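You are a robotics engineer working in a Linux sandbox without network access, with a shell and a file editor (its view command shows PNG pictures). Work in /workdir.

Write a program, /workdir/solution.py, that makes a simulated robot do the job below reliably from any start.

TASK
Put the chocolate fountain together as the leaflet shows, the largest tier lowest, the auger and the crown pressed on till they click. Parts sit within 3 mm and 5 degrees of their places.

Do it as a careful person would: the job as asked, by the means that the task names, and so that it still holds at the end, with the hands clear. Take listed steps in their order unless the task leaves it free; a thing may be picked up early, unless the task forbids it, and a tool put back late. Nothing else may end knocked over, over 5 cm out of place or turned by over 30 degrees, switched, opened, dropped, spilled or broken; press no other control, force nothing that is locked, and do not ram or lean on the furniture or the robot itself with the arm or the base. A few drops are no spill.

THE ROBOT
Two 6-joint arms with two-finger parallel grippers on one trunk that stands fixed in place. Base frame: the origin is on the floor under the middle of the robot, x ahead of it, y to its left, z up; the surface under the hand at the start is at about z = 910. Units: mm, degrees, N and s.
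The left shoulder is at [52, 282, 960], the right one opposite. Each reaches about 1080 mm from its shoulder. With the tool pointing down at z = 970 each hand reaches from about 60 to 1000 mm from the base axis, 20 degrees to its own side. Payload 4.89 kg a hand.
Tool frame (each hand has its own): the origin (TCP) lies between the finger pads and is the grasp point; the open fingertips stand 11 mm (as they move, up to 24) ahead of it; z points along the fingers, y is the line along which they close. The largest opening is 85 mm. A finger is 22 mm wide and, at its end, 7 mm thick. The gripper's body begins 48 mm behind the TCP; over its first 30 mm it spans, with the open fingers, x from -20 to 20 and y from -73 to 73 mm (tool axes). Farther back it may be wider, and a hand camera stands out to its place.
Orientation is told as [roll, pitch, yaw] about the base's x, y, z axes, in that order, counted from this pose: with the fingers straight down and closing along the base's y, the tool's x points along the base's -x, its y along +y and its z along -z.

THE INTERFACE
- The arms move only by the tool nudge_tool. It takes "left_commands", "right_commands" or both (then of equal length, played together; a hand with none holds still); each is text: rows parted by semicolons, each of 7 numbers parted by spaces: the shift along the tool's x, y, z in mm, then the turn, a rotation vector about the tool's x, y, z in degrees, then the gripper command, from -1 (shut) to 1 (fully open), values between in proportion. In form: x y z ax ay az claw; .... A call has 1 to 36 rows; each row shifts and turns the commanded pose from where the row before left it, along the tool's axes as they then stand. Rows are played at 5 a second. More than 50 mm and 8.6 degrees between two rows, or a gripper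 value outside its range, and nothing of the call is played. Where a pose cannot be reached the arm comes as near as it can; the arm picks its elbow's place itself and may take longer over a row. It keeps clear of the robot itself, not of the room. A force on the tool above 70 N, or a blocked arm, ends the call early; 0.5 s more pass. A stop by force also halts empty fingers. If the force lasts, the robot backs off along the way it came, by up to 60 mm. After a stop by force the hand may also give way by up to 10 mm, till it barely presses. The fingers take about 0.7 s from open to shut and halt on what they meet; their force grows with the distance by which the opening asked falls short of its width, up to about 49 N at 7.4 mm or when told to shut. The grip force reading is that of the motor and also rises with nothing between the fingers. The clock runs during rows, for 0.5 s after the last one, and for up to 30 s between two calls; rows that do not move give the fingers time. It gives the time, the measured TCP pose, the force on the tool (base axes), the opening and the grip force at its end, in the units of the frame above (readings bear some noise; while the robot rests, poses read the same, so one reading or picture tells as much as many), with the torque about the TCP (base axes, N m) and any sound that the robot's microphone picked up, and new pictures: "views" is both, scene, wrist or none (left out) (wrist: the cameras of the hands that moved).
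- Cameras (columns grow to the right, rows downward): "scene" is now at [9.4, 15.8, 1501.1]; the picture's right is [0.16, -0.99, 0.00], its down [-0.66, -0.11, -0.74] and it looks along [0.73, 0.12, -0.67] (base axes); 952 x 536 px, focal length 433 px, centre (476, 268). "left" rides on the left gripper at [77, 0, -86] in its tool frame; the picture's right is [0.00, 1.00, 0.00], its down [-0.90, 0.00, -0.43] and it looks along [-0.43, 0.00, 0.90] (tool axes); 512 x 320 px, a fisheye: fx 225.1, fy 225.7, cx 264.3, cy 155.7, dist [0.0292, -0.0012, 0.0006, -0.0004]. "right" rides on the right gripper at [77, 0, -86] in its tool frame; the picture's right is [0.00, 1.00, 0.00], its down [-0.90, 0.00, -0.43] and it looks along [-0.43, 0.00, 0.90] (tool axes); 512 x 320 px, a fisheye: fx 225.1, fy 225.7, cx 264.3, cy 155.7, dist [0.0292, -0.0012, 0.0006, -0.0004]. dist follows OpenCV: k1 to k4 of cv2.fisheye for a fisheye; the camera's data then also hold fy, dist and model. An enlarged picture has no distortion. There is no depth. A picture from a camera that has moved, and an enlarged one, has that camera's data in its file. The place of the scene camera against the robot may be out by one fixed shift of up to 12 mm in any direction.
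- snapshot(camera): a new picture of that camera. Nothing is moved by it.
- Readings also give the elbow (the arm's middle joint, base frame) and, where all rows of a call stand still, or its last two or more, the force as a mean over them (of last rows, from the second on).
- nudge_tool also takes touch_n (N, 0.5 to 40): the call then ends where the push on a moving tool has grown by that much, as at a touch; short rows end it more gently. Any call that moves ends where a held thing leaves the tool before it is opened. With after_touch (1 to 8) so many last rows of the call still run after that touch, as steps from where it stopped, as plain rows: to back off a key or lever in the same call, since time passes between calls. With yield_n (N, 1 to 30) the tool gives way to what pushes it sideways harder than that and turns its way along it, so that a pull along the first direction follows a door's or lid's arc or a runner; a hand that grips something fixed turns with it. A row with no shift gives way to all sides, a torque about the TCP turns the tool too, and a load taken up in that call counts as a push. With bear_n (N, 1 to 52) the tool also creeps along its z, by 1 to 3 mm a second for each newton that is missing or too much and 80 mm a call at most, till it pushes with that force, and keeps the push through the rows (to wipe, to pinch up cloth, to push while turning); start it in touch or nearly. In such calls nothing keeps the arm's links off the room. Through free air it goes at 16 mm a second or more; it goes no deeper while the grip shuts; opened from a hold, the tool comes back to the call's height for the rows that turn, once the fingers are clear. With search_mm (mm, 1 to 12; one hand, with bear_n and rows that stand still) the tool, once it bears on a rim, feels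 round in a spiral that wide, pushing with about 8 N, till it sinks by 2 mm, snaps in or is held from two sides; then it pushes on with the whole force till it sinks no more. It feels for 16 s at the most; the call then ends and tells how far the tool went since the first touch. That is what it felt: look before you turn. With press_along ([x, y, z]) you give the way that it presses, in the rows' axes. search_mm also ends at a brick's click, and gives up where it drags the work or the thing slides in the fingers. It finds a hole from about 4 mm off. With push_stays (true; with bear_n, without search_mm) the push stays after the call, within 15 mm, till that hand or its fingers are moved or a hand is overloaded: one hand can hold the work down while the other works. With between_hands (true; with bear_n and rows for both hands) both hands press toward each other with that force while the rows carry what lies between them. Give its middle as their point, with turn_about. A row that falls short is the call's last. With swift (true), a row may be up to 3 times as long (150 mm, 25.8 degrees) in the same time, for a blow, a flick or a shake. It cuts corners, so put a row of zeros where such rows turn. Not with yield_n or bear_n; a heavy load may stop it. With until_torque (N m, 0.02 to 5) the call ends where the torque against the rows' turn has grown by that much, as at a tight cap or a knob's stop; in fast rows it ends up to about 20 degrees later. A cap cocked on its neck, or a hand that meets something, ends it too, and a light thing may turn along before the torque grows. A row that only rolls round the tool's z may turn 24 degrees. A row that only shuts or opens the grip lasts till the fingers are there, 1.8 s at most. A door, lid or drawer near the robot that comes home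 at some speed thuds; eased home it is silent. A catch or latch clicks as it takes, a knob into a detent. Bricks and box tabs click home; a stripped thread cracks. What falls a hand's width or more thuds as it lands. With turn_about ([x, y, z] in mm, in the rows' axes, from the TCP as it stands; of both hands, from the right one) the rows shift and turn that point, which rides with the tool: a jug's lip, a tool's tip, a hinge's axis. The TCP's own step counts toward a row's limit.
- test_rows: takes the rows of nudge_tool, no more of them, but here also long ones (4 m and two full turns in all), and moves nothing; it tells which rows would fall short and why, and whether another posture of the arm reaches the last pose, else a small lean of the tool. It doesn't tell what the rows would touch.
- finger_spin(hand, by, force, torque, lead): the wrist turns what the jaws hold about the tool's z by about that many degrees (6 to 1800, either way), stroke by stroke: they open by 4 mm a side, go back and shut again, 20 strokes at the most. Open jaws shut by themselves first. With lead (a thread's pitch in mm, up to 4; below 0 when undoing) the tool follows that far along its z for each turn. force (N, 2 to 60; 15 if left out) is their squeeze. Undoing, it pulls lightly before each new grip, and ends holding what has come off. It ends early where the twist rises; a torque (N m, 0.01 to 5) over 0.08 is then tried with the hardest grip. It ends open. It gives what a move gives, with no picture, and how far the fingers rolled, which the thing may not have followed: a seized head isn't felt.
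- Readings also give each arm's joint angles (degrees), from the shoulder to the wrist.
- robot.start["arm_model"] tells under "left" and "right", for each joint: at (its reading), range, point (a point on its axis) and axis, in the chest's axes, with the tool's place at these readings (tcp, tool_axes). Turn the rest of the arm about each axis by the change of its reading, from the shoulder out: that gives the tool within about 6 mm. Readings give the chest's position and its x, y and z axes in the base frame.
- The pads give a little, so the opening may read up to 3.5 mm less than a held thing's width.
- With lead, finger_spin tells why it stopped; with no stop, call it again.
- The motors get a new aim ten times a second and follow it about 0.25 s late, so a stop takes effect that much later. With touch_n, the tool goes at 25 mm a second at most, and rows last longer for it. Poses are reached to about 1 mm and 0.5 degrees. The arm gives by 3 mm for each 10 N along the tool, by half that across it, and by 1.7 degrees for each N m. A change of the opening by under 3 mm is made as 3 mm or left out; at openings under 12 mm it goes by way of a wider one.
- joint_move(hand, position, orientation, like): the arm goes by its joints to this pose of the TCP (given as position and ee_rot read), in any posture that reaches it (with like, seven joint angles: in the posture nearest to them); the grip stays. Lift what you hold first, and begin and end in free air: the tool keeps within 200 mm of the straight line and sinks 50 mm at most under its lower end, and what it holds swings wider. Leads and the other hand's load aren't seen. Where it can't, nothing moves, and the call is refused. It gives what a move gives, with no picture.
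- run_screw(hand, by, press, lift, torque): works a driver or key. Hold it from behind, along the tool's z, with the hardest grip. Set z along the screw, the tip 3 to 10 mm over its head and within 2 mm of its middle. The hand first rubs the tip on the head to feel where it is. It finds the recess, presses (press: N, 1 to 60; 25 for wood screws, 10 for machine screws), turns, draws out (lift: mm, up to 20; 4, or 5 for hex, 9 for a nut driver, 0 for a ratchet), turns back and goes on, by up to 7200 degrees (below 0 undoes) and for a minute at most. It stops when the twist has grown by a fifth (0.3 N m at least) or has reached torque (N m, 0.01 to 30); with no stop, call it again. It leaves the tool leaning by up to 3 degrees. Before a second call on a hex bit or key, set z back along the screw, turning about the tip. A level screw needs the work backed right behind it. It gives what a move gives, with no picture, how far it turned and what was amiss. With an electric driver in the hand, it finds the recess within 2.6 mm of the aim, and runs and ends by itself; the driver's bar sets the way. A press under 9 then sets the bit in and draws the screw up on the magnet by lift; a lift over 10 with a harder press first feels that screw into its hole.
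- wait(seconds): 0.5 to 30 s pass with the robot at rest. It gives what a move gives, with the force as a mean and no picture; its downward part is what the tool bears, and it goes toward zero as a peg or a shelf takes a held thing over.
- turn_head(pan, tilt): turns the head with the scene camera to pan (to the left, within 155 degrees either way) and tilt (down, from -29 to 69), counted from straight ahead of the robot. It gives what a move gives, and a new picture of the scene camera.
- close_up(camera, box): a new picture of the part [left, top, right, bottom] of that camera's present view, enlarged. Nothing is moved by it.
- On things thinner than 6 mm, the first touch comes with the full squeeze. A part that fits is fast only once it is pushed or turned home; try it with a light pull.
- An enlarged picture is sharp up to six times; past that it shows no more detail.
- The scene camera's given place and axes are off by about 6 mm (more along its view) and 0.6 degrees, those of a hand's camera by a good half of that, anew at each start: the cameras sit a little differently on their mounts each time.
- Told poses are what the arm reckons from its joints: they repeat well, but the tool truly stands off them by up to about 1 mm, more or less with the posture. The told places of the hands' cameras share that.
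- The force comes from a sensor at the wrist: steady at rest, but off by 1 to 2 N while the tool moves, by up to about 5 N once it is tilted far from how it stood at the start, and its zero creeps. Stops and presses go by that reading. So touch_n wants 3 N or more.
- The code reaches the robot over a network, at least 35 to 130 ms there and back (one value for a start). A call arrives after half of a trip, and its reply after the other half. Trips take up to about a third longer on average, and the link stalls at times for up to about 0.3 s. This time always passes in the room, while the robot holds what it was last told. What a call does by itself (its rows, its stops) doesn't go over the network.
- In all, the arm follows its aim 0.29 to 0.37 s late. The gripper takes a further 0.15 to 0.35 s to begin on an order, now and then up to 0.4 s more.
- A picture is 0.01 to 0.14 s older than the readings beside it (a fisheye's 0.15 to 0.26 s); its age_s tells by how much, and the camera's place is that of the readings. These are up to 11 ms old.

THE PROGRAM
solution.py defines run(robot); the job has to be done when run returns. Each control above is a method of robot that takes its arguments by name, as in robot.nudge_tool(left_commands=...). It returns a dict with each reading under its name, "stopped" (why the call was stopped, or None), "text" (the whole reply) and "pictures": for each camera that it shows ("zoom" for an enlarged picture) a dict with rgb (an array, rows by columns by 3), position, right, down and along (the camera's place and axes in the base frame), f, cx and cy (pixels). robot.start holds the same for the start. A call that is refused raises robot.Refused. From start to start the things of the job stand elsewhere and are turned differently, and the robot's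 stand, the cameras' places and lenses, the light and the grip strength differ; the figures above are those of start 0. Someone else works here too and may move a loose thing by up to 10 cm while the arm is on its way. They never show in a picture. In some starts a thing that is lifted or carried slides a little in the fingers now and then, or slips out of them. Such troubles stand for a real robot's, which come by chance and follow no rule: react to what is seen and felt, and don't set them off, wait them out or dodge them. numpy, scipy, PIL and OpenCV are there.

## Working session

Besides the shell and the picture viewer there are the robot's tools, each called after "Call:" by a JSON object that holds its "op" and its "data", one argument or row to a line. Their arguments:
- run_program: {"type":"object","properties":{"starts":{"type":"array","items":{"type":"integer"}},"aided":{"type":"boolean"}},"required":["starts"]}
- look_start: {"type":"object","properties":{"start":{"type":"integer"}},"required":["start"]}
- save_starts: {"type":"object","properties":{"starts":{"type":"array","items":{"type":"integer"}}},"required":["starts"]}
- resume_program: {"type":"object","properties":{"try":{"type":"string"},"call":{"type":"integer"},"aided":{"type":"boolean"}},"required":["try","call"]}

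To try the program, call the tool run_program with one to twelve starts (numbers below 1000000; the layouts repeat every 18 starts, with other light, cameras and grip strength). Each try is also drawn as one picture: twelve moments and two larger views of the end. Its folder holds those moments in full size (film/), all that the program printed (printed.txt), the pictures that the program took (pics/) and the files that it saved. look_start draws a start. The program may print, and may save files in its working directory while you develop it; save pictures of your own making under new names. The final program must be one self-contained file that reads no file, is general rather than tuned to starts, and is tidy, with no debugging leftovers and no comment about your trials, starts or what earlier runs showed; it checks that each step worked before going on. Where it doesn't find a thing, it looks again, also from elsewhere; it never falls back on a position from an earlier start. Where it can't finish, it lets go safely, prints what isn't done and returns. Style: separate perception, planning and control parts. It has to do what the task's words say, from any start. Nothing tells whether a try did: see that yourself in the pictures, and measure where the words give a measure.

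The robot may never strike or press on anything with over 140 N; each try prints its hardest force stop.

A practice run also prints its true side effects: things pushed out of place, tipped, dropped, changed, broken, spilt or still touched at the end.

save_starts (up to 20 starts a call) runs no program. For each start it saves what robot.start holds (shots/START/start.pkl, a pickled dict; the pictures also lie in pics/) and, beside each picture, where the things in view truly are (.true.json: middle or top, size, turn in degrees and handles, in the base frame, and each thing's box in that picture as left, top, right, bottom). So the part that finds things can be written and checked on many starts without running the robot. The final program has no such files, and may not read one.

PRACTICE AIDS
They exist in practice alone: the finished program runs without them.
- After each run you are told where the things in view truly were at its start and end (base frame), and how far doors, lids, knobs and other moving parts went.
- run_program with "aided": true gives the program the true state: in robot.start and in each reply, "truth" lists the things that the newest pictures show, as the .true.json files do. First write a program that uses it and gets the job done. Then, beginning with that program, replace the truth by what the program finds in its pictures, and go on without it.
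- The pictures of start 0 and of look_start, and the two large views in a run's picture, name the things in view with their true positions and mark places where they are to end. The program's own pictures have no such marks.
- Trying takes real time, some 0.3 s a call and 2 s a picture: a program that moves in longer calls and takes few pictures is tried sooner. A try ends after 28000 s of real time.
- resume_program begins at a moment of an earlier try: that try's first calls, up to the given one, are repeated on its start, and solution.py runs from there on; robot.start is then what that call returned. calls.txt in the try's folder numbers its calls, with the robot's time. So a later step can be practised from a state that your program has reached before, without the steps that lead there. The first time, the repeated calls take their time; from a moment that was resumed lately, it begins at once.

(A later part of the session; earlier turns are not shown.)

```bash
cd /workdir; cat src/60_look.py src/35_find.py
```

```text
# =============================================================================
# Looking: keeping the knowledge of the counter true
# =============================================================================

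CAMERAS = ('scene', 'left', 'right')
SEARCH_ORDER = (BOWL, AUGER, TOWER, LARGE_TIER, MEDIUM_TIER, SMALL_TIER, CROWN, GUIDE)


def first_survey(eyes, arms):
    """Calibrate the cameras from high above the counter, and find the board and the parts."""
    eyes.turn_head(0, 42)
    for side, arm in arms.items():
        arm.move(parked_pose(side), rest=0)
    views = []
    for side, arm in arms.items():
        target, poses = calibration_poses(side)
        for pose in poses:
            arm.move(pose, rest=3)
            views.append(eyes.close_up(side, target, 200))
        arm.move(parked_pose(side))
    panorama = eyes.panorama()
    eyes.mounts = calibrate(views + [panorama])
    search = Search([panorama], views)
    board = search.board()
    base = search.standing(BASE, board, 0.0)
    if base.match < SEEN:
        base = Search([view for view in views if view.camera == 'right'], [panorama]).standing(BASE, board, 0.0)
    if base.match < SEEN - 0.08:
        raise Mishap('the base is not found')
    parts = {BASE: base.pose.moved((COUNTER_Z - base.pose.p[2]) * UP)}
    for part in SEARCH_ORDER:
        for pose in search.loose(part, board, parts)[:1]:
            parts[part] = pose
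    say('survey', base.match, board.p, *[f'{part.name} {part.middle(pose).round()} t{pose.tilt:.0f}' for part, pose in parts.items()])  #dev
    return World(board, search.scale(board), search.vessels(board), parts)


class Lookout:
    """Measures parts from close by, and finds them again when they are not where they were."""

    def __init__(self, eyes, mover):
        self.eyes, self.mover = eyes, mover
        self.arms, self.world = mover.arms, mover.world
        self.shifts_at_fountain = {camera: np.zeros(3) for camera in CAMERAS}

    def covers(self, part):
        """All that may hide some of a part."""
        hands = [(Hand(arm.width), arm.pose) for arm in self.arms.values()]
        links = [(Posture(side, arm.pose), IDENTITY) for side, arm in self.arms.items()]
        return hands + links + [(shape, pose) for shape, pose in self.world.parts.items() if shape is not part]

    # --- loose parts ----------------------------------------------------------

    def confirm(self, part, guesses, side):
        """Fit a loose part again with a hand's camera close by; tells whether it is there."""
        views = self.eyes.close_ups((side, 'scene'), np.vstack([part.hull(guess) for guess in guesses]))
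        covers = self.covers(part)
        fit = fit_resting(part, guesses, views, covers)
        note('confirm', part, guesses[0], fit, views)  #dev
        pose, match = fit.pose, fit.match
        if views and self.world.stands_on_board(pose):
            pose = part.slid(pose, BOARD_Z - pose.p[2])
            own = fit_in_view(part, pose, views[0], 0.1, covers)
            say('own', own.pose.p, own.match)  #dev
            if own.match > SEEN:
                sight = part.middle(own.pose) - views[0].pose.p
                pose, match = own.pose.moved(sight / sight[2] * (BOARD_Z - own.pose.p[2])), max(match, own.match - 0.1)
                say('  ->', pose.p)  #dev
        unmoved = np.linalg.norm(fit.pose.p - guesses[0].p) < 2.5 and angle_between(pose.axis, guesses[0].axis) < 3
        there = match > SEEN + (-0.05 if unmoved else 0.05)
        if there:
            self.world.parts[part] = pose
        return there

    def inspect(self, part, guess):
        """Bring a hand's camera over a place; tells whether the part lies there."""
        looks = [(distance, yaw, slant) for distance in (210, 270, 340) for slant in (15, 35, 50) for yaw in (0, 40, -40)]
        target = part.middle(guess) + 0.4 * part.height * guess.axis[2] * UP
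        plans = {side: plan_view(self.world, side, target, looks) for side in SIDE_SIGN}
        side = min(plans, key=lambda side: plans[side][0] + 2 * (side == 'left'))
        if not plans[side][1]:
            return False
        self.mover.park(other(side))
        self.arms[side].open_wide()
        self.mover.go(side, plans[side][1])
        return self.confirm(part, part.lookalikes(guess), side)

    # --- at the fountain ------------------------------------------------------

    def watch_fountain(self, step):
        """Bring the left hand's camera to the side of the fountain."""
        looks = [(distance, yaw, slant) for slant in (68, 55, 42) for distance in (330, 400) for yaw in (-90, -70, -110)]
        pose = plan_view(self.world, 'left', self.world.on_axis(step.entry + step.part.height / 3).p, looks)[1]
        if pose:
            self.arms['left'].open_wide()
            self.mover.go('left', pose)

    def fountain_views(self, points, margin=15.0):
        views = self.eyes.close_ups(CAMERAS, points, margin)
        for view in views:
            view.pose = view.pose.moved(self.shifts_at_fountain[view.camera])
        return views

    def see(self, part, guesses):
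        """The best fit of a part near some guesses at the fountain, in fresh pictures of all cameras."""
        views = self.fountain_views(np.vstack([part.hull(guess) for guess in guesses]))
        fit = fit_near(part, guesses, views, Doubt(2.5, 2.3, 3.0), self.covers(part))
        note('see', part, guesses[0], fit, views)  #dev
        return fit

    def held_guesses(self):
        """Where the right hand's load is, or may have slid to."""
        arm = self.arms['right']
        slides = [np.zeros(3)] + [distance * way for distance in (5, 10) for way in (-UP, arm.pose.axis)]
        return [arm.load_pose.moved(slide) for slide in slides]

    def sight_on_fountain(self, step):
        """Measure the held part against the fountain, each camera being set by the mate that it sees."""
        arm, world = self.arms['right'], self.world
        world.parts[step.part] = arm.load_pose
        mate = world.parts[step.mate]
        around = step.mate.hull(mate)
        around[:, 2] = np.maximum(around[:, 2], around[:, 2].max() - 75)
        views = self.fountain_views(np.vstack([around, step.part.hull(arm.load_pose)]), 10.0)
        fit, shifts = agree_on(step.mate, mate, views, self.covers(step.mate))
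        note('mate', step.mate, mate, fit, views)  #dev
        if fit.match < SEEN:
            raise Mishap('the fountain is not where it was')
        for view in views:
            view.pose = view.pose.moved(shifts.get(view.camera, 0))
            self.shifts_at_fountain[view.camera] += shifts.get(view.camera, 0)
        say('shifts', *self.shifts_at_fountain.values())  #dev
        world.move_fountain(fit.pose.p - mate.p)
        held = fit_near(step.part, self.held_guesses(), views, Doubt(2.5, 2.5, 3.0), self.covers(step.part))
        note('held', step.part, arm.load_pose, held, views)  #dev
        if held.match < SEEN:
            raise Mishap(f'the {step.part.name} is not seen in the hand')
        arm.load_seen_at(held.pose)

    def see_on_fountain(self, step, heights):
        """Look for the part on the fountain's axis at some heights; tells whether it is there."""
        guesses = [pose for height in heights for pose in spun(step.part, self.world.on_axis(height))]
        fit = self.see(step.part, guesses)
        if fit.match > SEEN:
            self.world.parts[step.part] = fit.pose
            say('on fountain', fit.pose.p - self.world.on_axis(step.seat).p)  #dev
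        return fit.match > SEEN

    # --- after a mishap -------------------------------------------------------

    def refresh(self, search, without):
        """Bring the places of the fountain and of the loose parts but one up to date."""
        world = self.world
        lowest, height = (BOWL, STEPS[0].seat) if BOWL in world.seated else (BASE, 0.0)
        fit = search.standing(lowest, world.board, height)
        say('fountain', fit.pose.p - world.parts[lowest].p, fit.match)  #dev
        if fit.match > SEEN and world.off_axis(fit.pose.p) > 4:
            world.move_fountain(fit.pose.p - world.parts[lowest].p)
        for part in SEARCH_ORDER:
            if part is not without and part not in world.seated:
                old = world.parts.pop(part, None)
                stays = old and fit_part(part, old, search.views, Doubt(1.5, 1.0, 1.0), self.covers(part)).match > SEEN
                for pose in [old] if stays else search.loose(part, world.board, world.parts)[:1]:
                    world.parts[part] = pose
                    say('moved', part.name, part.middle(pose).round(), pose.tilt) if not stays else 0  #dev

    def views_from_above(self):
        """Views of the counter from both hands' cameras."""
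        views = []
        for side in SIDE_SIGN:
            self.mover.park(other(side))
            target, poses = calibration_poses(side)
            self.mover.go(side, poses[2])
            views.append(self.eyes.close_up(side, target, 260))
            self.mover.park(side)
        return views

    def find_again(self, step):
        """Survey the counter anew, above all for this step's part."""
        world, part = self.world, step.part
        last = world.parts.pop(part, None)
        search = Search([self.eyes.panorama()])
        self.refresh(search, part)
        if last and world.off_axis(last.p) < 100:
            self.watch_fountain(step)
            if self.see_on_fountain(step, np.arange(step.seat, step.entry + 5, 5.0)):
                return
        for thorough in (False, True):
            if thorough:
                search = Search([*self.views_from_above(), self.eyes.panorama()])
            places = search.loose(part, world.board, world.parts)
            say('places', [part.middle(pose).round() for pose in places])  #dev
            for pose in places[:3]:
                world.parts[part] = pose
                if self.inspect(part, pose):
                    return
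                del world.parts[part]
        raise Mishap(f'the {part.name} is not found')


# =============================================================================
# Perception: searching a picture for a part
# =============================================================================

SUPPORTS = (BOARD_Z, COUNTER_Z, SCALE_Z)


class EdgeMap:
    """How much more than its surroundings each place of a view looks like an edge, by direction,
    and in three more layers how speckled, how white and how colourful it is."""

    directions = 12

    def __init__(self, view):
        self.view = view
        sight = view.pose.R @ [*(view.size / 2 - view.centre) / view.f, 1.0]
        self.shrink = min(1.0, 1.15 / view.scale_at(view.pose.p + sight * (BOARD_Z - view.pose.p[2]) / sight[2]))
        picture = cv2.resize(shades(view), None, fx=self.shrink, fy=self.shrink, interpolation=cv2.INTER_AREA)
        x, y = np.meshgrid(np.arange(-6.0, 7), np.arange(-6.0, 7))
        layers, slopes = [], []
        for angle in np.arange(self.directions) * np.pi / self.directions:
            along, across = x * np.cos(angle) + y * np.sin(angle), y * np.cos(angle) - x * np.sin(angle)
            kernel = across * np.exp(-0.5 * (across / 0.8) ** 2 - 0.5 * (along / 2.2) ** 2)
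            slope = np.sqrt(cv2.filter2D(picture, -1, kernel / np.abs(kernel).sum()) ** 2 @ np.ones(3, np.float32))
            slopes.append(cv2.GaussianBlur(slope, (0, 0), 4.0))
            clear = np.clip((slope / (slopes[-1] + 0.06) - 1.1) / 1.4, 0, 1)
            clear = cv2.GaussianBlur(cv2.dilate(clear, np.ones((3, 3))), (0, 0), 1.0)
            layers.append(clear - cv2.blur(clear, (45, 45)))
        speckle = np.min(slopes, axis=0)
        smooth = cv2.blur(picture, (3, 3))
        light = smooth.min(-1)
        layers += [np.minimum(speckle / np.percentile(speckle, 80), 1), np.minimum(light / np.percentile(light, 90), 1),
                   np.clip(4 * (0.8 - light / smooth.max(-1)), 0, 1)]
        self.rows = len(picture) + 2
        self.stack = np.vstack([np.pad(layer, 1) for layer in layers]).astype(np.float32)

    def values_at(self, points, layers, shifts):
        view = self.view
        local = [((points - view.pose.p) @ axis).astype(np.float32) + (shifts @ axis).astype(np.float32)[:, None]
                 for axis in view.pose.R.T]
        gain = float(view.f[0] * self.shrink) / np.maximum(local[2], 1.0)
        u, v = (local[k] * gain + float((view.centre[k] + 0.5) * self.shrink + 0.5) for k in (0, 1))
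        v = np.clip(v, 0, self.rows - 1) + np.float32(layers * self.rows)
        return cv2.remap(self.stack, u, v, cv2.INTER_NEAREST)

    def score(self, points, tangents, shifts, spacing):
        """The mean evidence along an outline, for each shift of it. Edges of one direction alone count little."""
        pixels = self.view.project(points)
        ahead = self.view.project(points + 0.05 * tangents) - pixels
        angles = np.arctan2(ahead[:, 1], ahead[:, 0])
        weights = even_weights(pixels, spacing * self.view.scale_at(points.mean(0)))
        main = np.angle(np.exp(2j * angles) @ weights) / 2
        groups = np.column_stack([np.cos(angles - main) ** 2, np.sin(angles - main) ** 2]) * weights[:, None]
        layers = np.round(angles / np.pi * self.directions) % self.directions
        means = self.values_at(points, layers, shifts) @ (groups / groups.sum(0)).astype(np.float32)
        return (means.mean(1) + means.min(1)) / 2

    def speckle(self, points, shifts):
        return self.values_at(points, self.directions, shifts).mean(1)

    def unlikeness(self, shape, pose, shifts):
        """How little the tones along the part's axis are those of white plastic, or of plain steel."""
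        body = pose(np.linspace(0.15, 0.85, 7)[:, None] * shape.height * UP)
        white, colourful = (self.values_at(body, self.directions + k, shifts).mean(1) for k in (1, 2))
        if shape.white:
            return 0.4 * (1 - white) + 0.3 * colourful
        return 0.3 * colourful + 0.15 * min(shape.height / 150, 1) * self.speckle(body, shifts)


def shifts_within(reach, pitch):
    steps = [np.arange(-r, r + 0.1, pitch) for r in np.broadcast_to(reach, 2)]
    return np.array([[x, y, 0.0] for x in steps[0] for y in steps[1]])


def find_slab(edges, half, middles):
    """The pose of a flat thing's top near one of some middles: four edges, plain inside and speckled outside."""
    corners = np.array([[1, 1, 0], [-1, 1, 0], [-1, -1, 0], [1, -1, 0]]) * [*half, 0]
    sides = np.roll(corners, -1, 0) - corners
    points = np.vstack([corners + sides * share for share in np.linspace(0.04, 0.96, 24)])
    tangents = np.tile(unit(sides), (24, 1))
    outward = 14 * np.cross(tangents, UP)
    shifts, found = shifts_within((100, 240), 3.0), []
    for yaw, middle in itertools.product(np.arange(-8, 8.1, 0.5), middles):
        pose = Pose(turn([0, 0, yaw]), np.array(middle, float))
        scores = edges.score(pose(points), tangents @ pose.R.T, shifts, 8.0)
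        scores += edges.speckle(pose(points + outward), shifts) - edges.speckle(pose(points - outward), shifts)
        found.append((scores.max(), pose.moved(shifts[scores.argmax()])))
    return max(found, key=lambda pair: pair[0])[1]


def attitudes(shape, tilts):
    """Rotations that tip the part by these tilts toward all sides, closely enough for a search."""
    result = []
    for tilt in tilts:
        count = int(np.ceil(2 * np.pi * np.sin(np.radians(tilt)) * shape.bulk_radius / 7.0 + 1e-6))
        spins = range(0, 360, 90) if shape.spins else [0]
        result += [turn([0, 0, 360 * k / count]) @ turn([0, tilt, 0]) @ turn([0, 0, spin])
                   for k in range(count) for spin in spins]
    return result


def resting(shape, rotation, place, support):
    """The pose of the part with its middle over a place and its lowest point on a support."""
    axis = rotation[:, 2]
    return Pose(rotation, np.array([*place[:2], support + shape.depth_below_middle(axis)]) - axis * shape.height / 2)


def likely_poses(shape, edges, region, tilts, support):
    """(score, pose) of the part resting on a support within a region (low and high xy), best first."""
    low, high = np.asarray(region, float)
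    counts = np.ceil((high - low) / 150).astype(int)
    reach = (high - low) / counts / 2
    shifts, spacing = shifts_within(reach, 2.5), max(2.5, shape.bulk_radius / 11)
    found = []
    for rotation, tile in itertools.product(attitudes(shape, tilts), np.ndindex(*counts)):
        pose = resting(shape, rotation, low + (2 * np.array(tile) + 1) * reach, support)
        scores = edges.score(*shape.outline(pose, edges.view.pose.p, spacing), shifts, spacing)
        scores -= edges.unlikeness(shape, pose, shifts)
        for _ in range(2):
            found.append((float(scores.max()), pose.moved(shifts[scores.argmax()])))
            scores[np.abs(shifts - shifts[scores.argmax()]).max(1) < 15] = -1
    return sorted(found, key=lambda pair: -pair[0])


def explained(shape, pose, eye, known):
    """Whether a known part stands where this one would be, or hides it."""
    body = pose(np.linspace(0.1, 0.9, 5)[:, None] * shape.height * UP)
    hidden = np.zeros(len(body), bool)
    for part, place in known.items():
        middle = place.inverse()(shape.middle(pose))
        if part is not BOWL and np.hypot(*middle[:2]) < part.radius and -8 < middle[2] < part.height + 8:
            return True
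        points = body if part in (BASE, BOWL) else body + 60 * unit(body - eye)
        hidden |= part.hides(place.inverse()(points), place.inverse()(eye))
    return hidden.all()


def oddness(shape, pose, board):
    """A penalty for what loose parts seldom do: lie tipped, lie off the board, or float over it."""
    middle = board.inverse()(shape.middle(pose))
    beyond = np.abs(middle[:2]) - BOARD_HALF
    floats = beyond.max() < -shape.radius and abs(middle[2] - shape.depth_below_middle(pose.axis)) > 4
    return 0.04 * (pose.tilt > 3) + np.clip(beyond.max(), 0, 120) / 1500 + 0.15 * floats


class Search:
    """Looks for parts in some views, and lets further views help to judge what it finds.

    `known` are the poses of the parts that are already accounted for.
    """

    def __init__(self, searched, further=()):
        self.maps = [EdgeMap(view) for view in searched]
        self.views = [*searched, *further]

    def board(self):
        return find_slab(self.maps[0], BOARD_HALF, [(480, 60, BOARD_Z), (680, 60, BOARD_Z)])

    def scale(self, board):
        return find_slab(self.maps[0], SCALE_HALF, [(board.p[0] + 290, board.p[1] - 100, SCALE_Z)])

    def candidates(self, shape, edges, region, tilts, support, known):
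        chosen = []
        for _, pose in likely_poses(shape, edges, region, tilts, support)[:300]:
            same = [p for p in chosen if np.linalg.norm(shape.middle(p) - shape.middle(pose)) < 15]
            if len(same) < 3 and all(angle_between(p.axis, pose.axis) > 15 for p in same):
                if not explained(shape, pose, edges.view.pose.p, known):
                    chosen.append(pose)
            if len(chosen) == (10 if any(tilts) else 3):
                break
        return chosen

    def fits(self, shape, region, tilts, supports, known):
        """Fits of a part within a region (low and high xy), on each support in turn."""
        doubt, covers = Doubt(2.5, 1.5, 7.0 if any(tilts) else 0.8), list(known.items())
        rough = [(fit_part(shape, pose, [edges.view], doubt, covers), edges) for edges in self.maps
                 for pose in self.candidates(shape, edges, region, tilts, supports[0], known)]
        found = []
        for first, edges in sorted(rough, key=lambda pair: -pair[0].match)[:3 + len(self.maps)]:
            middle, eye = shape.middle(first.pose), edges.view.pose.p
            lowest = middle[2] - shape.depth_below_middle(first.pose.axis)
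            penalty = float(edges.unlikeness(shape, first.pose, np.zeros((1, 3)))[0])
            for support in supports:
                guess = first.pose.moved((middle - eye) / (middle - eye)[2] * (support - lowest))
                fit = fit_part(shape, guess, self.views, doubt, covers)
                if not explained(shape, fit.pose, eye, known):
                    found.append(Fit(fit.pose, fit.match - penalty))
        return found

    def standing(self, shape, board, height):
        """The best fit of the base or the bowl, upright at a height over the counter."""
        region = board.p[:2] + [[-160, -620], [200, -240]]
        return best_of(self.fits(shape, region, (0,), (COUNTER_Z + height,), {}))

    def vessels(self, board):
        """The poses of the jug and the cup that stand behind the board, and of their handles."""
        found = {}
        for vessel, handle in HANDLES.items():
            body = best_of(self.fits(vessel, board.p[:2] + [[130, -450], [370, 450]], (0,), (COUNTER_Z,), {}))
            turned = best_of(fit_part(handle, pose, self.views, Doubt(0.5, 0.5, 0.1)) for pose in spun(handle, body.pose))
            say('vessel', vessel.name, body.pose.p, body.match, turned.match)  #dev
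            if body.match + turned.match > 2 * SEEN:
                found.update({vessel: body.pose, handle: turned.pose})
        return found

    def loose(self, shape, board, known):
        """The places where a loose part may lie, best first."""

        def judged(region, tilts):
            return [Fit(fit.pose, fit.match - oddness(shape, fit.pose, board))
                    for fit in self.fits(shape, region, tilts, SUPPORTS, known)]

        region = board.p[:2] + [[-140, -560], [300, 400]]
        found = judged(region, (0,))
        if best_of(found).match > 0.3:
            region = best_of(found).pose.p[:2] + [[-30, -30], [30, 30]]
        places = []
        for fit in sorted(found + judged(region, shape.rests), key=lambda fit: -fit.match):
            if fit.match > 0.08 and all(np.linalg.norm(shape.middle(fit.pose) - shape.middle(p)) > 25 for p in places):
                places.append(fit.pose)
        return places
```

```bash
cd /workdir; cat dev/tight.py dev/dbg.py dev/state.py dev/load.py dev/brief.sh dev/tail_x.py; ls runs | tail -20
```

```text
exec(open('/workdir/dev/callib.py').read())
def world7(centre,yaw):
    N=pickle.load(open(run_dir('022_start223')+'/note009.pkl','rb'))
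    parts={SHAPES[n]:Pose(*p) for n,p in N['parts'].items()}
    ax=turn([0,0,yaw-90])@[1,0,0];parts[TOWER]=Pose.along(np.array(centre)-90*ax,ax)
    J=Pose(turn([0,0,150]),np.array([830,130,910.]));C=Pose(turn([0,0,180]),np.array([800,340,910.]))
    w=World(Pose(np.eye(3),np.array([569,45,919.])),Pose(np.eye(3),np.array([846,-79,928.])),{JUG:J,HANDLES[JUG]:J,CUP:C,HANDLES[CUP]:C},parts)
    w.seated+=[BOWL,AUGER];return w
CASES=[([807,73,932],62),([807,74,932],58),([806,73,932],55),([799,75,932],85),([798,65,932],81),([792,68,932],69),([798,60,932],87),([798,49,932],81)]
if __name__=='__main__':
  for c,y in CASES[:3]:
    w=world7(c,y);pose=w.parts[TOWER];cloud=w.cloud(without=[TOWER]);frame=Pose.along(pose.p,pose.axis);print(c,y)
    for band in (Band(43.8,2,()),Band(39.2,80,()),Band(34.8,115,()),Band(30.4,145,()),Band(30.4,158,()),Band(43.8,-8,())):
      res=[]
      for lean in (55,70,80,90,100,110,125,135):
        for yaw0 in (0,180):
          for roll in (0,-10,10,-20,20):
            for aside in (0,4,7):
              for sg in (1,-1):
                tool=frame@grip_on(band,y-90+yaw0+roll,sg*lean,aside)
                pts=tool(np.vstack([Hand(band.width).corners,Hand(band.width+16).corners]))
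                hr=(pts[:,2]-w.floor(pts,2)).min()
                if hr<2: continue
                for side in SIDE_SIGN:
                    st=strain(side,tool)+0.5*strain(side,backed(tool,70))
                    if st==np.inf: continue
                    g=[clearance(side,backed(tool,b),Hand(o),cloud) for b,o in ((0,band.width+16),(35,band.width+16),(70,band.width+16),(70,85))]
                    res.append((round(min(g),1),side,sg*lean,yaw0,roll,aside,round(st,1),round(hr,1),np.round(g)))
      print(band.width,band.low,*sorted(res,key=lambda r:-r[0])[:2],sep='\n    ')

import pickle,time
from PIL import Image
np.set_printoptions(precision=2,suppress=True,linewidth=200)
NAMES={'fountain motor base':'base','fountain bowl':'bowl','fountain tower':'tower','large tier':'large tier','medium tier':'medium tier','small tier':'small tier','auger guide':'guide','auger':'auger','fountain crown':'crown'}
SHAPES={s.name:s for s in (BASE,BOWL,AUGER,TOWER,LARGE_TIER,MEDIUM_TIER,SMALL_TIER,GUIDE,CROWN)}
_N=[0];_JOB=[None]
def say(*a):
    j=_JOB[0]
    with open('log.txt','a') as f: _print(f"[{j[0].count}]" if j else '',*[f'{x:.2f}' if isinstance(x,float) else x for x in a],file=f)
import builtins
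_print=builtins.print
def print(*a):
    _print(*a);say(*a)
def _dump(v): return dict(camera=v.camera,rgb=v.rgb,R=v.pose.R,p=v.pose.p,f=v.f,c=v.centre)
def note(tag,part,guess,fit,views):
    _N[0]+=1
    say(f'#{_N[0]}',tag,part.name,fit.pose.p,'d',fit.pose.p-guess.p,'tilt',fit.pose.tilt,'m',fit.match,np.array(fit.by_view))
    j=_JOB[0]
    pickle.dump(dict(tag=tag,part=part.name,guess=(guess.R,guess.p),fit=(fit.pose.R,fit.pose.p),views=[_dump(v) for v in views],
        hands=[(a.width,a.pose.R,a.pose.p) for a in j[1].values()],parts={s.name:(p.R,p.p) for s,p in j[2].parts.items()}),open(f'note{_N[0]:03d}.pkl','wb'))
_call=Link.call
def _counted(self,name,**k):
    self.count+=1
    r=_call(self,name,**k)
    if r.get('heard'): say('HEARD',r['heard'])
    if r.get('stopped') and 'changed by as much' not in r['stopped']: say('STOPPED',r['stopped'][:150])
    return r
Link.call=_counted;Link.count=0
def truth_of(reply): return {NAMES.get(t['name'],t['name']):t for t in reply['truth']}
def resumed(robot,run,k,seated):
    """state of an earlier run at its note k"""
    robot.start['pictures']={c:robot.snapshot(camera=c)['pictures'][c] for c in ('scene','left','right')}
    link=Link(robot);arms={s:Arm(link,s) for s in SIDE_SIGN};eyes=Eyes(link,arms)
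    S=STATE
    eyes.mounts={c:Pose(np.array(R),np.array(p)) for c,(R,p) in S['mounts'].items()}
    world=World(Pose(*map(np.array,S['board'])),{SHAPES[n]:Pose(*map(np.array,p)) for n,p in S['parts'].items()})
    world.seated=[BASE]+[s.part for s in STEPS[:seated]]
    for a in arms.values(): a.claw=2*min(a.width,85)/85-1
    _JOB[0]=(link,arms,world)
    return Job(link,arms,eyes,world)
# usage: state.py run note -> dev/tail_state.py
exec(open('/workdir/dev/callib.py').read())
run,k=sys.argv[1],int(sys.argv[2])
V=cal_views(run);m=calibrate(V);b=Search([V[-1]]).board()
N=pickle.load(open(run_dir(run)+f'/note{k:03d}.pkl','rb'))
L=lambda R,p:(R.tolist(),p.tolist())
open('/workdir/dev/tail_state.py','w').write('STATE='+repr(dict(mounts={c:L(p.R,p.p) for c,p in m.items()},board=L(b.R,b.p),parts={n:L(*p) for n,p in N['parts'].items()}))+'\n')
import glob,json,os,sys,time,pickle
import numpy as np
from PIL import Image
np.set_printoptions(precision=2,suppress=True,linewidth=200)
SRC=''.join(open(f).read() for f in sorted(glob.glob('/workdir/src/*.py')))
open('/tmp/_lib.py','w').write(SRC)
say=lambda *a:None;note=say
exec(compile(SRC,'/tmp/_lib.py','exec'),globals())
def pic(fn):
    d=json.load(open(fn[:-4]+'.json')); d['rgb']=np.array(Image.open(fn).convert('RGB')); return d
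def undump(d,mounts=None):
    v=View(d['camera'],dict(rgb=d['rgb'],right=d['R'][:,0],down=d['R'][:,1],along=d['R'][:,2],position=d['p'],f=d['f'][0],cx=d['c'][0]+.5,cy=d['c'][1]+.5))
    if mounts: v.pose=v.told@Pose(*mounts[d['camera']])
    return v
SHAPES={s.name:s for s in (BASE,BOWL,AUGER,TOWER,LARGE_TIER,MEDIUM_TIER,SMALL_TIER,GUIDE,CROWN)}
def overlay(v,items,S=1,crop=True,size=None):
    im=cv2.resize((255*(v.rgb/255.)**0.8).astype(np.uint8),None,fx=S,fy=S,interpolation=cv2.INTER_CUBIC);allp=[]
    for shape,pose in items:
        P,T=shape.outline(pose,v.pose.p,2.0);u=(v.project(P)+.5)*S-.5;allp.append(u)
        for x,y in u: cv2.circle(im,(int(x*16),int(y*16)),10,(255,0,0),-1,cv2.LINE_AA,4)
    if crop:
        u=np.vstack(allp);c=(u.min(0)+u.max(0))/2;h=(u.max(0)-u.min(0)).max()/2*1.15
        size=size or 400
        M=np.array([[size/2/h,0,size/2-c[0]*size/2/h],[0,size/2/h,size/2-c[1]*size/2/h]])
        im=cv2.warpAffine(im,M,(size,size),flags=cv2.INTER_AREA)
    return im
def grid(ims,cols,out='/workdir/pics/a.png'):
    H=max(i.shape[0] for i in ims);W=max(i.shape[1] for i in ims);M=np.zeros((H*((len(ims)+cols-1)//cols),W*cols,3),np.uint8)
    for k,i in enumerate(ims): M[k//cols*H:k//cols*H+i.shape[0],k%cols*W:k%cols*W+i.shape[1]]=i
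    Image.fromarray(M).save(out)
NAMES={'fountain motor base':'base','fountain bowl':'bowl','fountain tower':'tower','large tier':'large tier','medium tier':'medium tier','small tier':'small tier','auger guide':'guide','auger':'auger','fountain crown':'crown'}
def truth_of(i):
    f=glob.glob(f'/workdir/shots/{i%18}/**/*scene*.true.json',recursive=True)[0]
    T=json.load(open(f)); T=T if isinstance(T,list) else T['things']
    return {NAMES.get(t['name'],t['name']):t for t in T}
AXES={(1,'tower'):(90,-3),(3,'tower'):(90,0),(8,'tower'):(90,0),(13,'tower'):(90,0),(7,'tower'):(90,-22),(0,'guide'):(26,0),(11,'guide'):(58,-40),(15,'guide'):(90,2),(17,'crown'):(20,90)}
def true_world(i):
    T=truth_of(i);b=T['fountain parts board'];parts={}
    for n,s in SHAPES.items():
        t=T[n];tilt,h=AXES.get((i%18,n),(t['tilt'],90));ax=turn([0,0,h])@turn([0,tilt,0])@UP
        parts[s]=Pose.along(np.array(t['centre'])-ax*s.height/2,ax)
    return World(Pose(turn([0,0,b['yaw']+90]),np.array([*b['centre'][:2],BOARD_Z])),parts)
def survey(s):
    D=pickle.load(open(f'/workdir/runs/010_start{s}/data.pkl','rb'))
    return D['truth'],[undump(v,D['mounts']) for v in D['cal']]
SURVEYS=(18,19,20,21,23,24,25,26,29,31,33,35)
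#!/bin/bash
for d in "$@"; do echo "##### $d"; f=$d/log.txt; [ -f $f ] || f=$d/printed.txt; grep -E "${P:-attempt|STOPPED|lower.*False|Not done|together|pressed|put down|places|moved}" $f | grep -v "held thing left" | cut -c1-${W:-130}; done
def run(robot):
    job=resumed(robot,0,0,2);L=job.lookout;w=job.world
    target=TOWER.middle(w.parts[TOWER]);views=[]
    for look in [(330,0,0),(330,0,25),(330,-90,25),(330,90,25),(330,-90,50),(330,90,50),(330,0,50),(300,180,15),(330,-135,35),(330,135,35)]:
        plans={s:plan_view(w,s,target,[look]) for s in SIDE_SIGN}
        side=min(plans,key=lambda s:plans[s][0])
        say(look,side,[p[0] for p in plans.values()])
        if not plans[side][1]: continue
        L.mover.park(other(side));L.arms[side].open_wide();L.mover.go(side,plans[side][1])
        views.append(L.eyes.close_up(side,target,200))
    for s in SIDE_SIGN: L.mover.park(s)
    views.append(L.eyes.close_up('scene',target,200))
    pickle.dump([_dump(v) for v in views],open('views.pkl','wb'))
020_start110
021_start201
021_start202
021_start206
021_start211
021_start213
021_start215
022_start216
022_start217
022_start218
022_start220
022_start221
022_start222
022_start223
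022_start225
022_start227
022_start228
022_start230
022_start232
023_start223
```

```bash
cd /workdir; ls runs/023_start223 runs/023_start223/pics | head -40; cat dev/callib.py; cat src/20_camera.py | head -5; cat runs/022_start223/log.txt | sed -n 1,80p | cut -c1-200
```

```text
runs/023_start223:
calls.txt
film
film.png
log.txt
pics
printed.txt
solution.py
views.pkl

runs/023_start223/pics:
099_zoom.json
099_zoom.png
100_scene.json
100_scene.png
101_left.json
101_left.png
102_right.json
102_right.png
105_zoom.json
105_zoom.png
108_zoom.json
108_zoom.png
113_zoom.json
113_zoom.png
116_zoom.json
116_zoom.png
119_zoom.json
119_zoom.png
exec(open('/workdir/dev/load.py').read())
def run_dir(run): return glob.glob(f'/workdir/runs/{run}*')[0]
def all_views(run):
    out=[]
    for f in sorted(glob.glob(run_dir(run)+'/pics/*_zoom.png')):
        p=json.load(open(f[:-4]+'.json'))
        scene=p['position'][2]>1480 and abs(p['position'][0])<100
        out.append((int(os.path.basename(f).split('_')[0]),scene,f,p))
    return out
def cal_views(run):
    A=all_views(run)
    V=[View('left' if k<5 else 'right',pic(A[k][2])) for k in range(10)]
    n=10
    while A[n+1][1] and A[n+1][0]==A[n][0]+1: n+=1
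    return V+[View('scene',join_tiles([pic(a[2]) for a in A[10:n+1]]))]
def pairs_of(V,reach=4):
    grid=counter_grid(COUNTER_Z); T=[v.plane_texture(grid) for v in V]; out=[]
    for a,b in itertools.combinations(range(len(V)),2):
        m=match_textures(T[a],T[b],reach)
        if len(m)>=6:
            pts=grid[0,0]+np.dstack([m,np.zeros((len(m),2))])
            out.append((a,b,pts))
    return out


# =============================================================================
# Perception: pictures and calibration
# =============================================================================
 survey 0.44 [569.  45. 919.] base [ 615. -356.  960.] t0 bowl [ 518. -151.  941.] t0 auger [ 641.  105. 1006.] t0 tower [808.  73. 931.] t90 large tier [531.  23. 934.] t0 medium tier [523. 163. 934.
[31] == bowl
[34] #1 confirm bowl [ 518.1  -150.76  918.95] d [ 0.12 -0.18 -0.3 ] tilt 0.31 m 0.50 [0.44 0.54]
[34] own [ 518.1  -150.46  918.43] 0.57
[34]   -> [ 517.85 -150.53  919.  ]
[39] gripped right 23.90 43.70 [ 0.1 -0.4  0.4] [0.2  0.37 0.01]
[45]    own scene [ 0.67 -0.41 -0.57] 0.62 left [-0.11 -1.75  0.63] 0.52 right [0. 0. 0.] 0.00
[45] #2 mate base [ 615.46 -356.83  910.  ] d [ 1.02 -0.96  0.  ] tilt 0.24 m 0.52 []
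[45] shifts [-0.96  0.37  1.8 ] [-0.17  1.71  0.6 ] [0. 0. 0.]
[45]    own scene [ 0.4  -0.31 -0.32] 0.63 left [ 0.09 -0.03 -0.13] 0.41 right [ 0.19  1.09 -1.01] 0.54
[45] #3 held bowl [ 614.16 -354.3  1036.15] d [-0.37  0.74  0.25] tilt 0.66 m 0.54 []
[46] corrected [  1.3   -2.53 -16.15] 0.66 left [0.47 0.05 0.14] 0.12
[47] lower 78 True [-0.27 -0.25 78.16] [-0.1  0.2 -1.4]
[48] lower 66 False [-0.31 -0.15 70.55] [-0.1  0.6  0.5]
[54]    own scene [ 0.48 -0.47 -0.38] 0.65 left [ 0.29 -0.01 -0.19] 0.47 right [ 0.07  0.77 -1.21] 0.49
[54] #4 see bowl [ 615.49 -357.12  980.36] d [ 0.04 -0.29  0.36] tilt 0.15 m 0.49 []
[54] on fountain [ 0.04 -0.29  0.36]
[54] == auger
[59] #5 confirm auger [640.31 105.22 918.72] d [-0.25 -0.08  0.19] tilt 0.19 m 0.43 [0.18 0.56]
[59] own [639.56 106.12 919.2 ] 0.55
[59]   -> [639.62 106.16 919.  ]
[64] gripped right 22.50 43.80 [ 0.3 -0.1  0.3] [-0.34 -0.6   0.7 ]
[70]    own scene [ 0.41 -0.53 -0.38] 0.60 left [ 0.19 -0.19 -0.18] 0.44 right [ 0.    0.66 -0.87] 0.33
[70] #6 mate bowl [ 615.72 -357.23  980.  ] d [ 0.27 -0.4   0.  ] tilt 0.00 m 0.44 []
[70] shifts [-1.39  0.87  1.91] [-0.39  1.86  0.51] [-0.02 -0.7   0.6 ]
[70]    own scene [-1.03  0.58  0.38] 0.56 left [0.14 0.26 0.14] 0.48 right [-1.52  0.02  0.48] 0.48
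[70] #7 held auger [ 616.72 -357.28 1033.5 ] d [-0.03 -0.13 -0.21] tilt 0.02 m 0.49 []
[71] corrected [ -1.     0.05 -13.5 ] 0.02 left [-0.3  -0.35  0.1 ] 0.02
[72] lower 78 False [-0.35  0.65 89.39] [0.  0.3 0.2]
[73] HEARD snap
[73] pressed [ 615.3 -356.4 1123.1] [-1.6 -0.2 37.7] snap None
[74] eased [ 615.2 -356.6 1123.1] [2.  0.6 5.9]
[79]    own scene [-1.69  1.05  0.68] 0.56 left [0.17 2.24 0.52] 0.47 right [-0.28 -0.22  0.83] 0.53
[79] #8 see auger [ 615.33 -356.55  998.53] d [-0.4   0.68  0.53] tilt 0.03 m 0.53 []
[79] on fountain [-0.4   0.68  0.53]
[79] == tower
[84] #9 confirm tower [731.86 115.89 929.94] d [ 3.    0.11 -1.51] tilt 90.03 m 0.48 [0.38 0.55]
[88] #10 confirm tower [728.91 115.39 932.1 ] d [-2.95 -0.5   2.16] tilt 90.09 m 0.55 [0.47 0.56]
[91] tower, attempt 1: the fingers met something on the way to the tower
[99] fountain [ 0.1   0.09 -0.93] 0.49
[99] places [array([809.,  73., 931.]), array([783.,  71., 949.]), array([832.,  56., 934.])]
[102] #11 confirm tower [731.8  115.9  929.99] d [ 2.32  0.36 -1.84] tilt 90.00 m 0.48 [0.37 0.55]
[107] #12 confirm tower [730.71 115.78 930.72] d [-1.09 -0.13  0.73] tilt 90.02 m 0.46 [0.32 0.56]
[111] #13 confirm tower [727.98 113.75 931.73] d [-2.73 -2.03  1.01] tilt 90.02 m 0.49 [0.35 0.56]
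[114] tower, attempt 2: the fingers met something on the way to the tower
[122] fountain [ 0.07  0.   -0.91] 0.50
[122] places [array([804.,  66., 931.]), array([778.,  65., 949.])]
[126] #14 confirm tower [728.4  109.85 928.93] d [ 3.43  0.44 -2.79] tilt 89.98 m 0.47 [0.34 0.57]
[131] #15 confirm tower [726.5  108.6  929.87] d [-1.89 -1.25  0.94] tilt 90.00 m 0.43 [0.22 0.59]
[134] #16 confirm tower [730.75 108.87 939.3 ] d [4.25 0.27 9.44] tilt 95.50 m 0.07 [0.01 0.12]
[134] tower, attempt 3: the tower is not where it was
[142] fountain [ 0.04  0.01 -0.91] 0.50
[142] places [array([796.,  43., 931.]), array([686., -49., 941.]), array([770.,  43., 949.]), array([ 666.,  -11., 1019.])]
[145] #17 confirm tower [708.01  23.32 932.81] d [-0.74  0.27  0.91] tilt 90.71 m 0.46 [0.58 0.29]
[149] #18 confirm tower [707.39  24.07 930.71] d [-0.62  0.75 -2.1 ] tilt 89.84 m 0.35 [0.53 0.1 ]
[153] #19 confirm tower [707.71  24.37 930.02] d [ 0.32  0.3  -0.69] tilt 89.65 m 0.34 [0.57 0.09]
[158] gripped right 42.00 43.10 [-0.4  0.5 -0.2] [ 0.09  0.32 -0.86]
[162] put down [ 607.3  -164.57  942.29] [0.2 0.1 0.3]
[168] #20 confirm tower [ 611.21 -166.43  940.24] d [ 3.91 -1.86 -2.05] tilt 90.98 m 0.34 [0.19 0.47]
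[173] gripped right 29.20 43.30 [-0.2  1.1 -1. ] [-0.27  0.37  0.27]
[180]    own scene [-0.55  0.13 -0.13] 0.58 left [0.04 0.08 0.32] 0.58 right [-0.08  0.43  0.19] 0.42
[180] #21 mate auger [ 615.78 -356.74  998.  ] d [0.05 0.49 0.  ] tilt 0.00 m 0.58 []
[180] shifts [-0.93  0.75  1.64] [-0.53  1.81 -0.21] [-0.05 -1.1   0.02]
[180]    own scene [-1.6   1.09  0.54] 0.66 left [-0.08 -0.29 -1.09] 0.54 right [ 0.44 -0.14 -1.24] 0.43
[180] #22 held tower [ 616.62 -357.03 1187.91] d [  1.47   0.62 -10.07] tilt 2.62 m 0.54 []
[181] corrected [-0.84  0.29 -5.91] 2.62 left [-0.46 -1.67 -0.08] 0.38
[184]    own scene [-0.17  0.04  0.31] 0.58 left [-0.04  0.76  0.13] 0.54 right [-0.05 -0.27  0.23] 0.39
[184] #23 mate auger [ 615.89 -356.81  998.  ] d [ 0.11 -0.07  0.  ] tilt 0.00 m 0.54 []
[184] shifts [-0.72  0.69  1.13] [-0.44  1.02 -0.54] [ 0.04 -0.86 -0.41]
[184]    own scene [-1.36  0.97  0.07] 0.66 left [ 0.01 -0.69 -0.95] 0.55 right [ 0.37 -0.23 -1.18] 0.41
[184] #24 held tower [ 616.03 -355.28 1181.62] d [-0.21 -0.21 -0.46] tilt 0.36 m 0.55 []
[185] corrected [-0.14 -1.54  0.38] 0.36 left [ 0.03  1.18 -0.42] 0.39
[186] lower 240 True [ -0.03   0.12 240.22] [-0.5  0.9 -1.6]
[188] lower 92 True [-0.63 -0.78 90.92] [-0.5  0.9 -1.9]
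[189] lower 70 False [-0.32  0.12 74.12] [-0.2  0.4  0.3]
[194]    own scene [-0.02  0.03 -0.07] 0.52 left [ 0.16 -2.46 -0.07] 0.45 right [-0.69  0.04 -0.09] 0.38
[194] #25 see tower [ 616.1  -357.09  983.86] d [ 0.21 -0.27 -0.14] tilt 0.16 m 0.46 []
[194] on fountain [ 0.21 -0.27 -0.14]
[194] == large tier
[199] #26 confirm large tier [530.64  23.82 919.15] d [-0.48  0.91 -0.25] tilt 0.05 m 0.40 [0.57 0.12]
```

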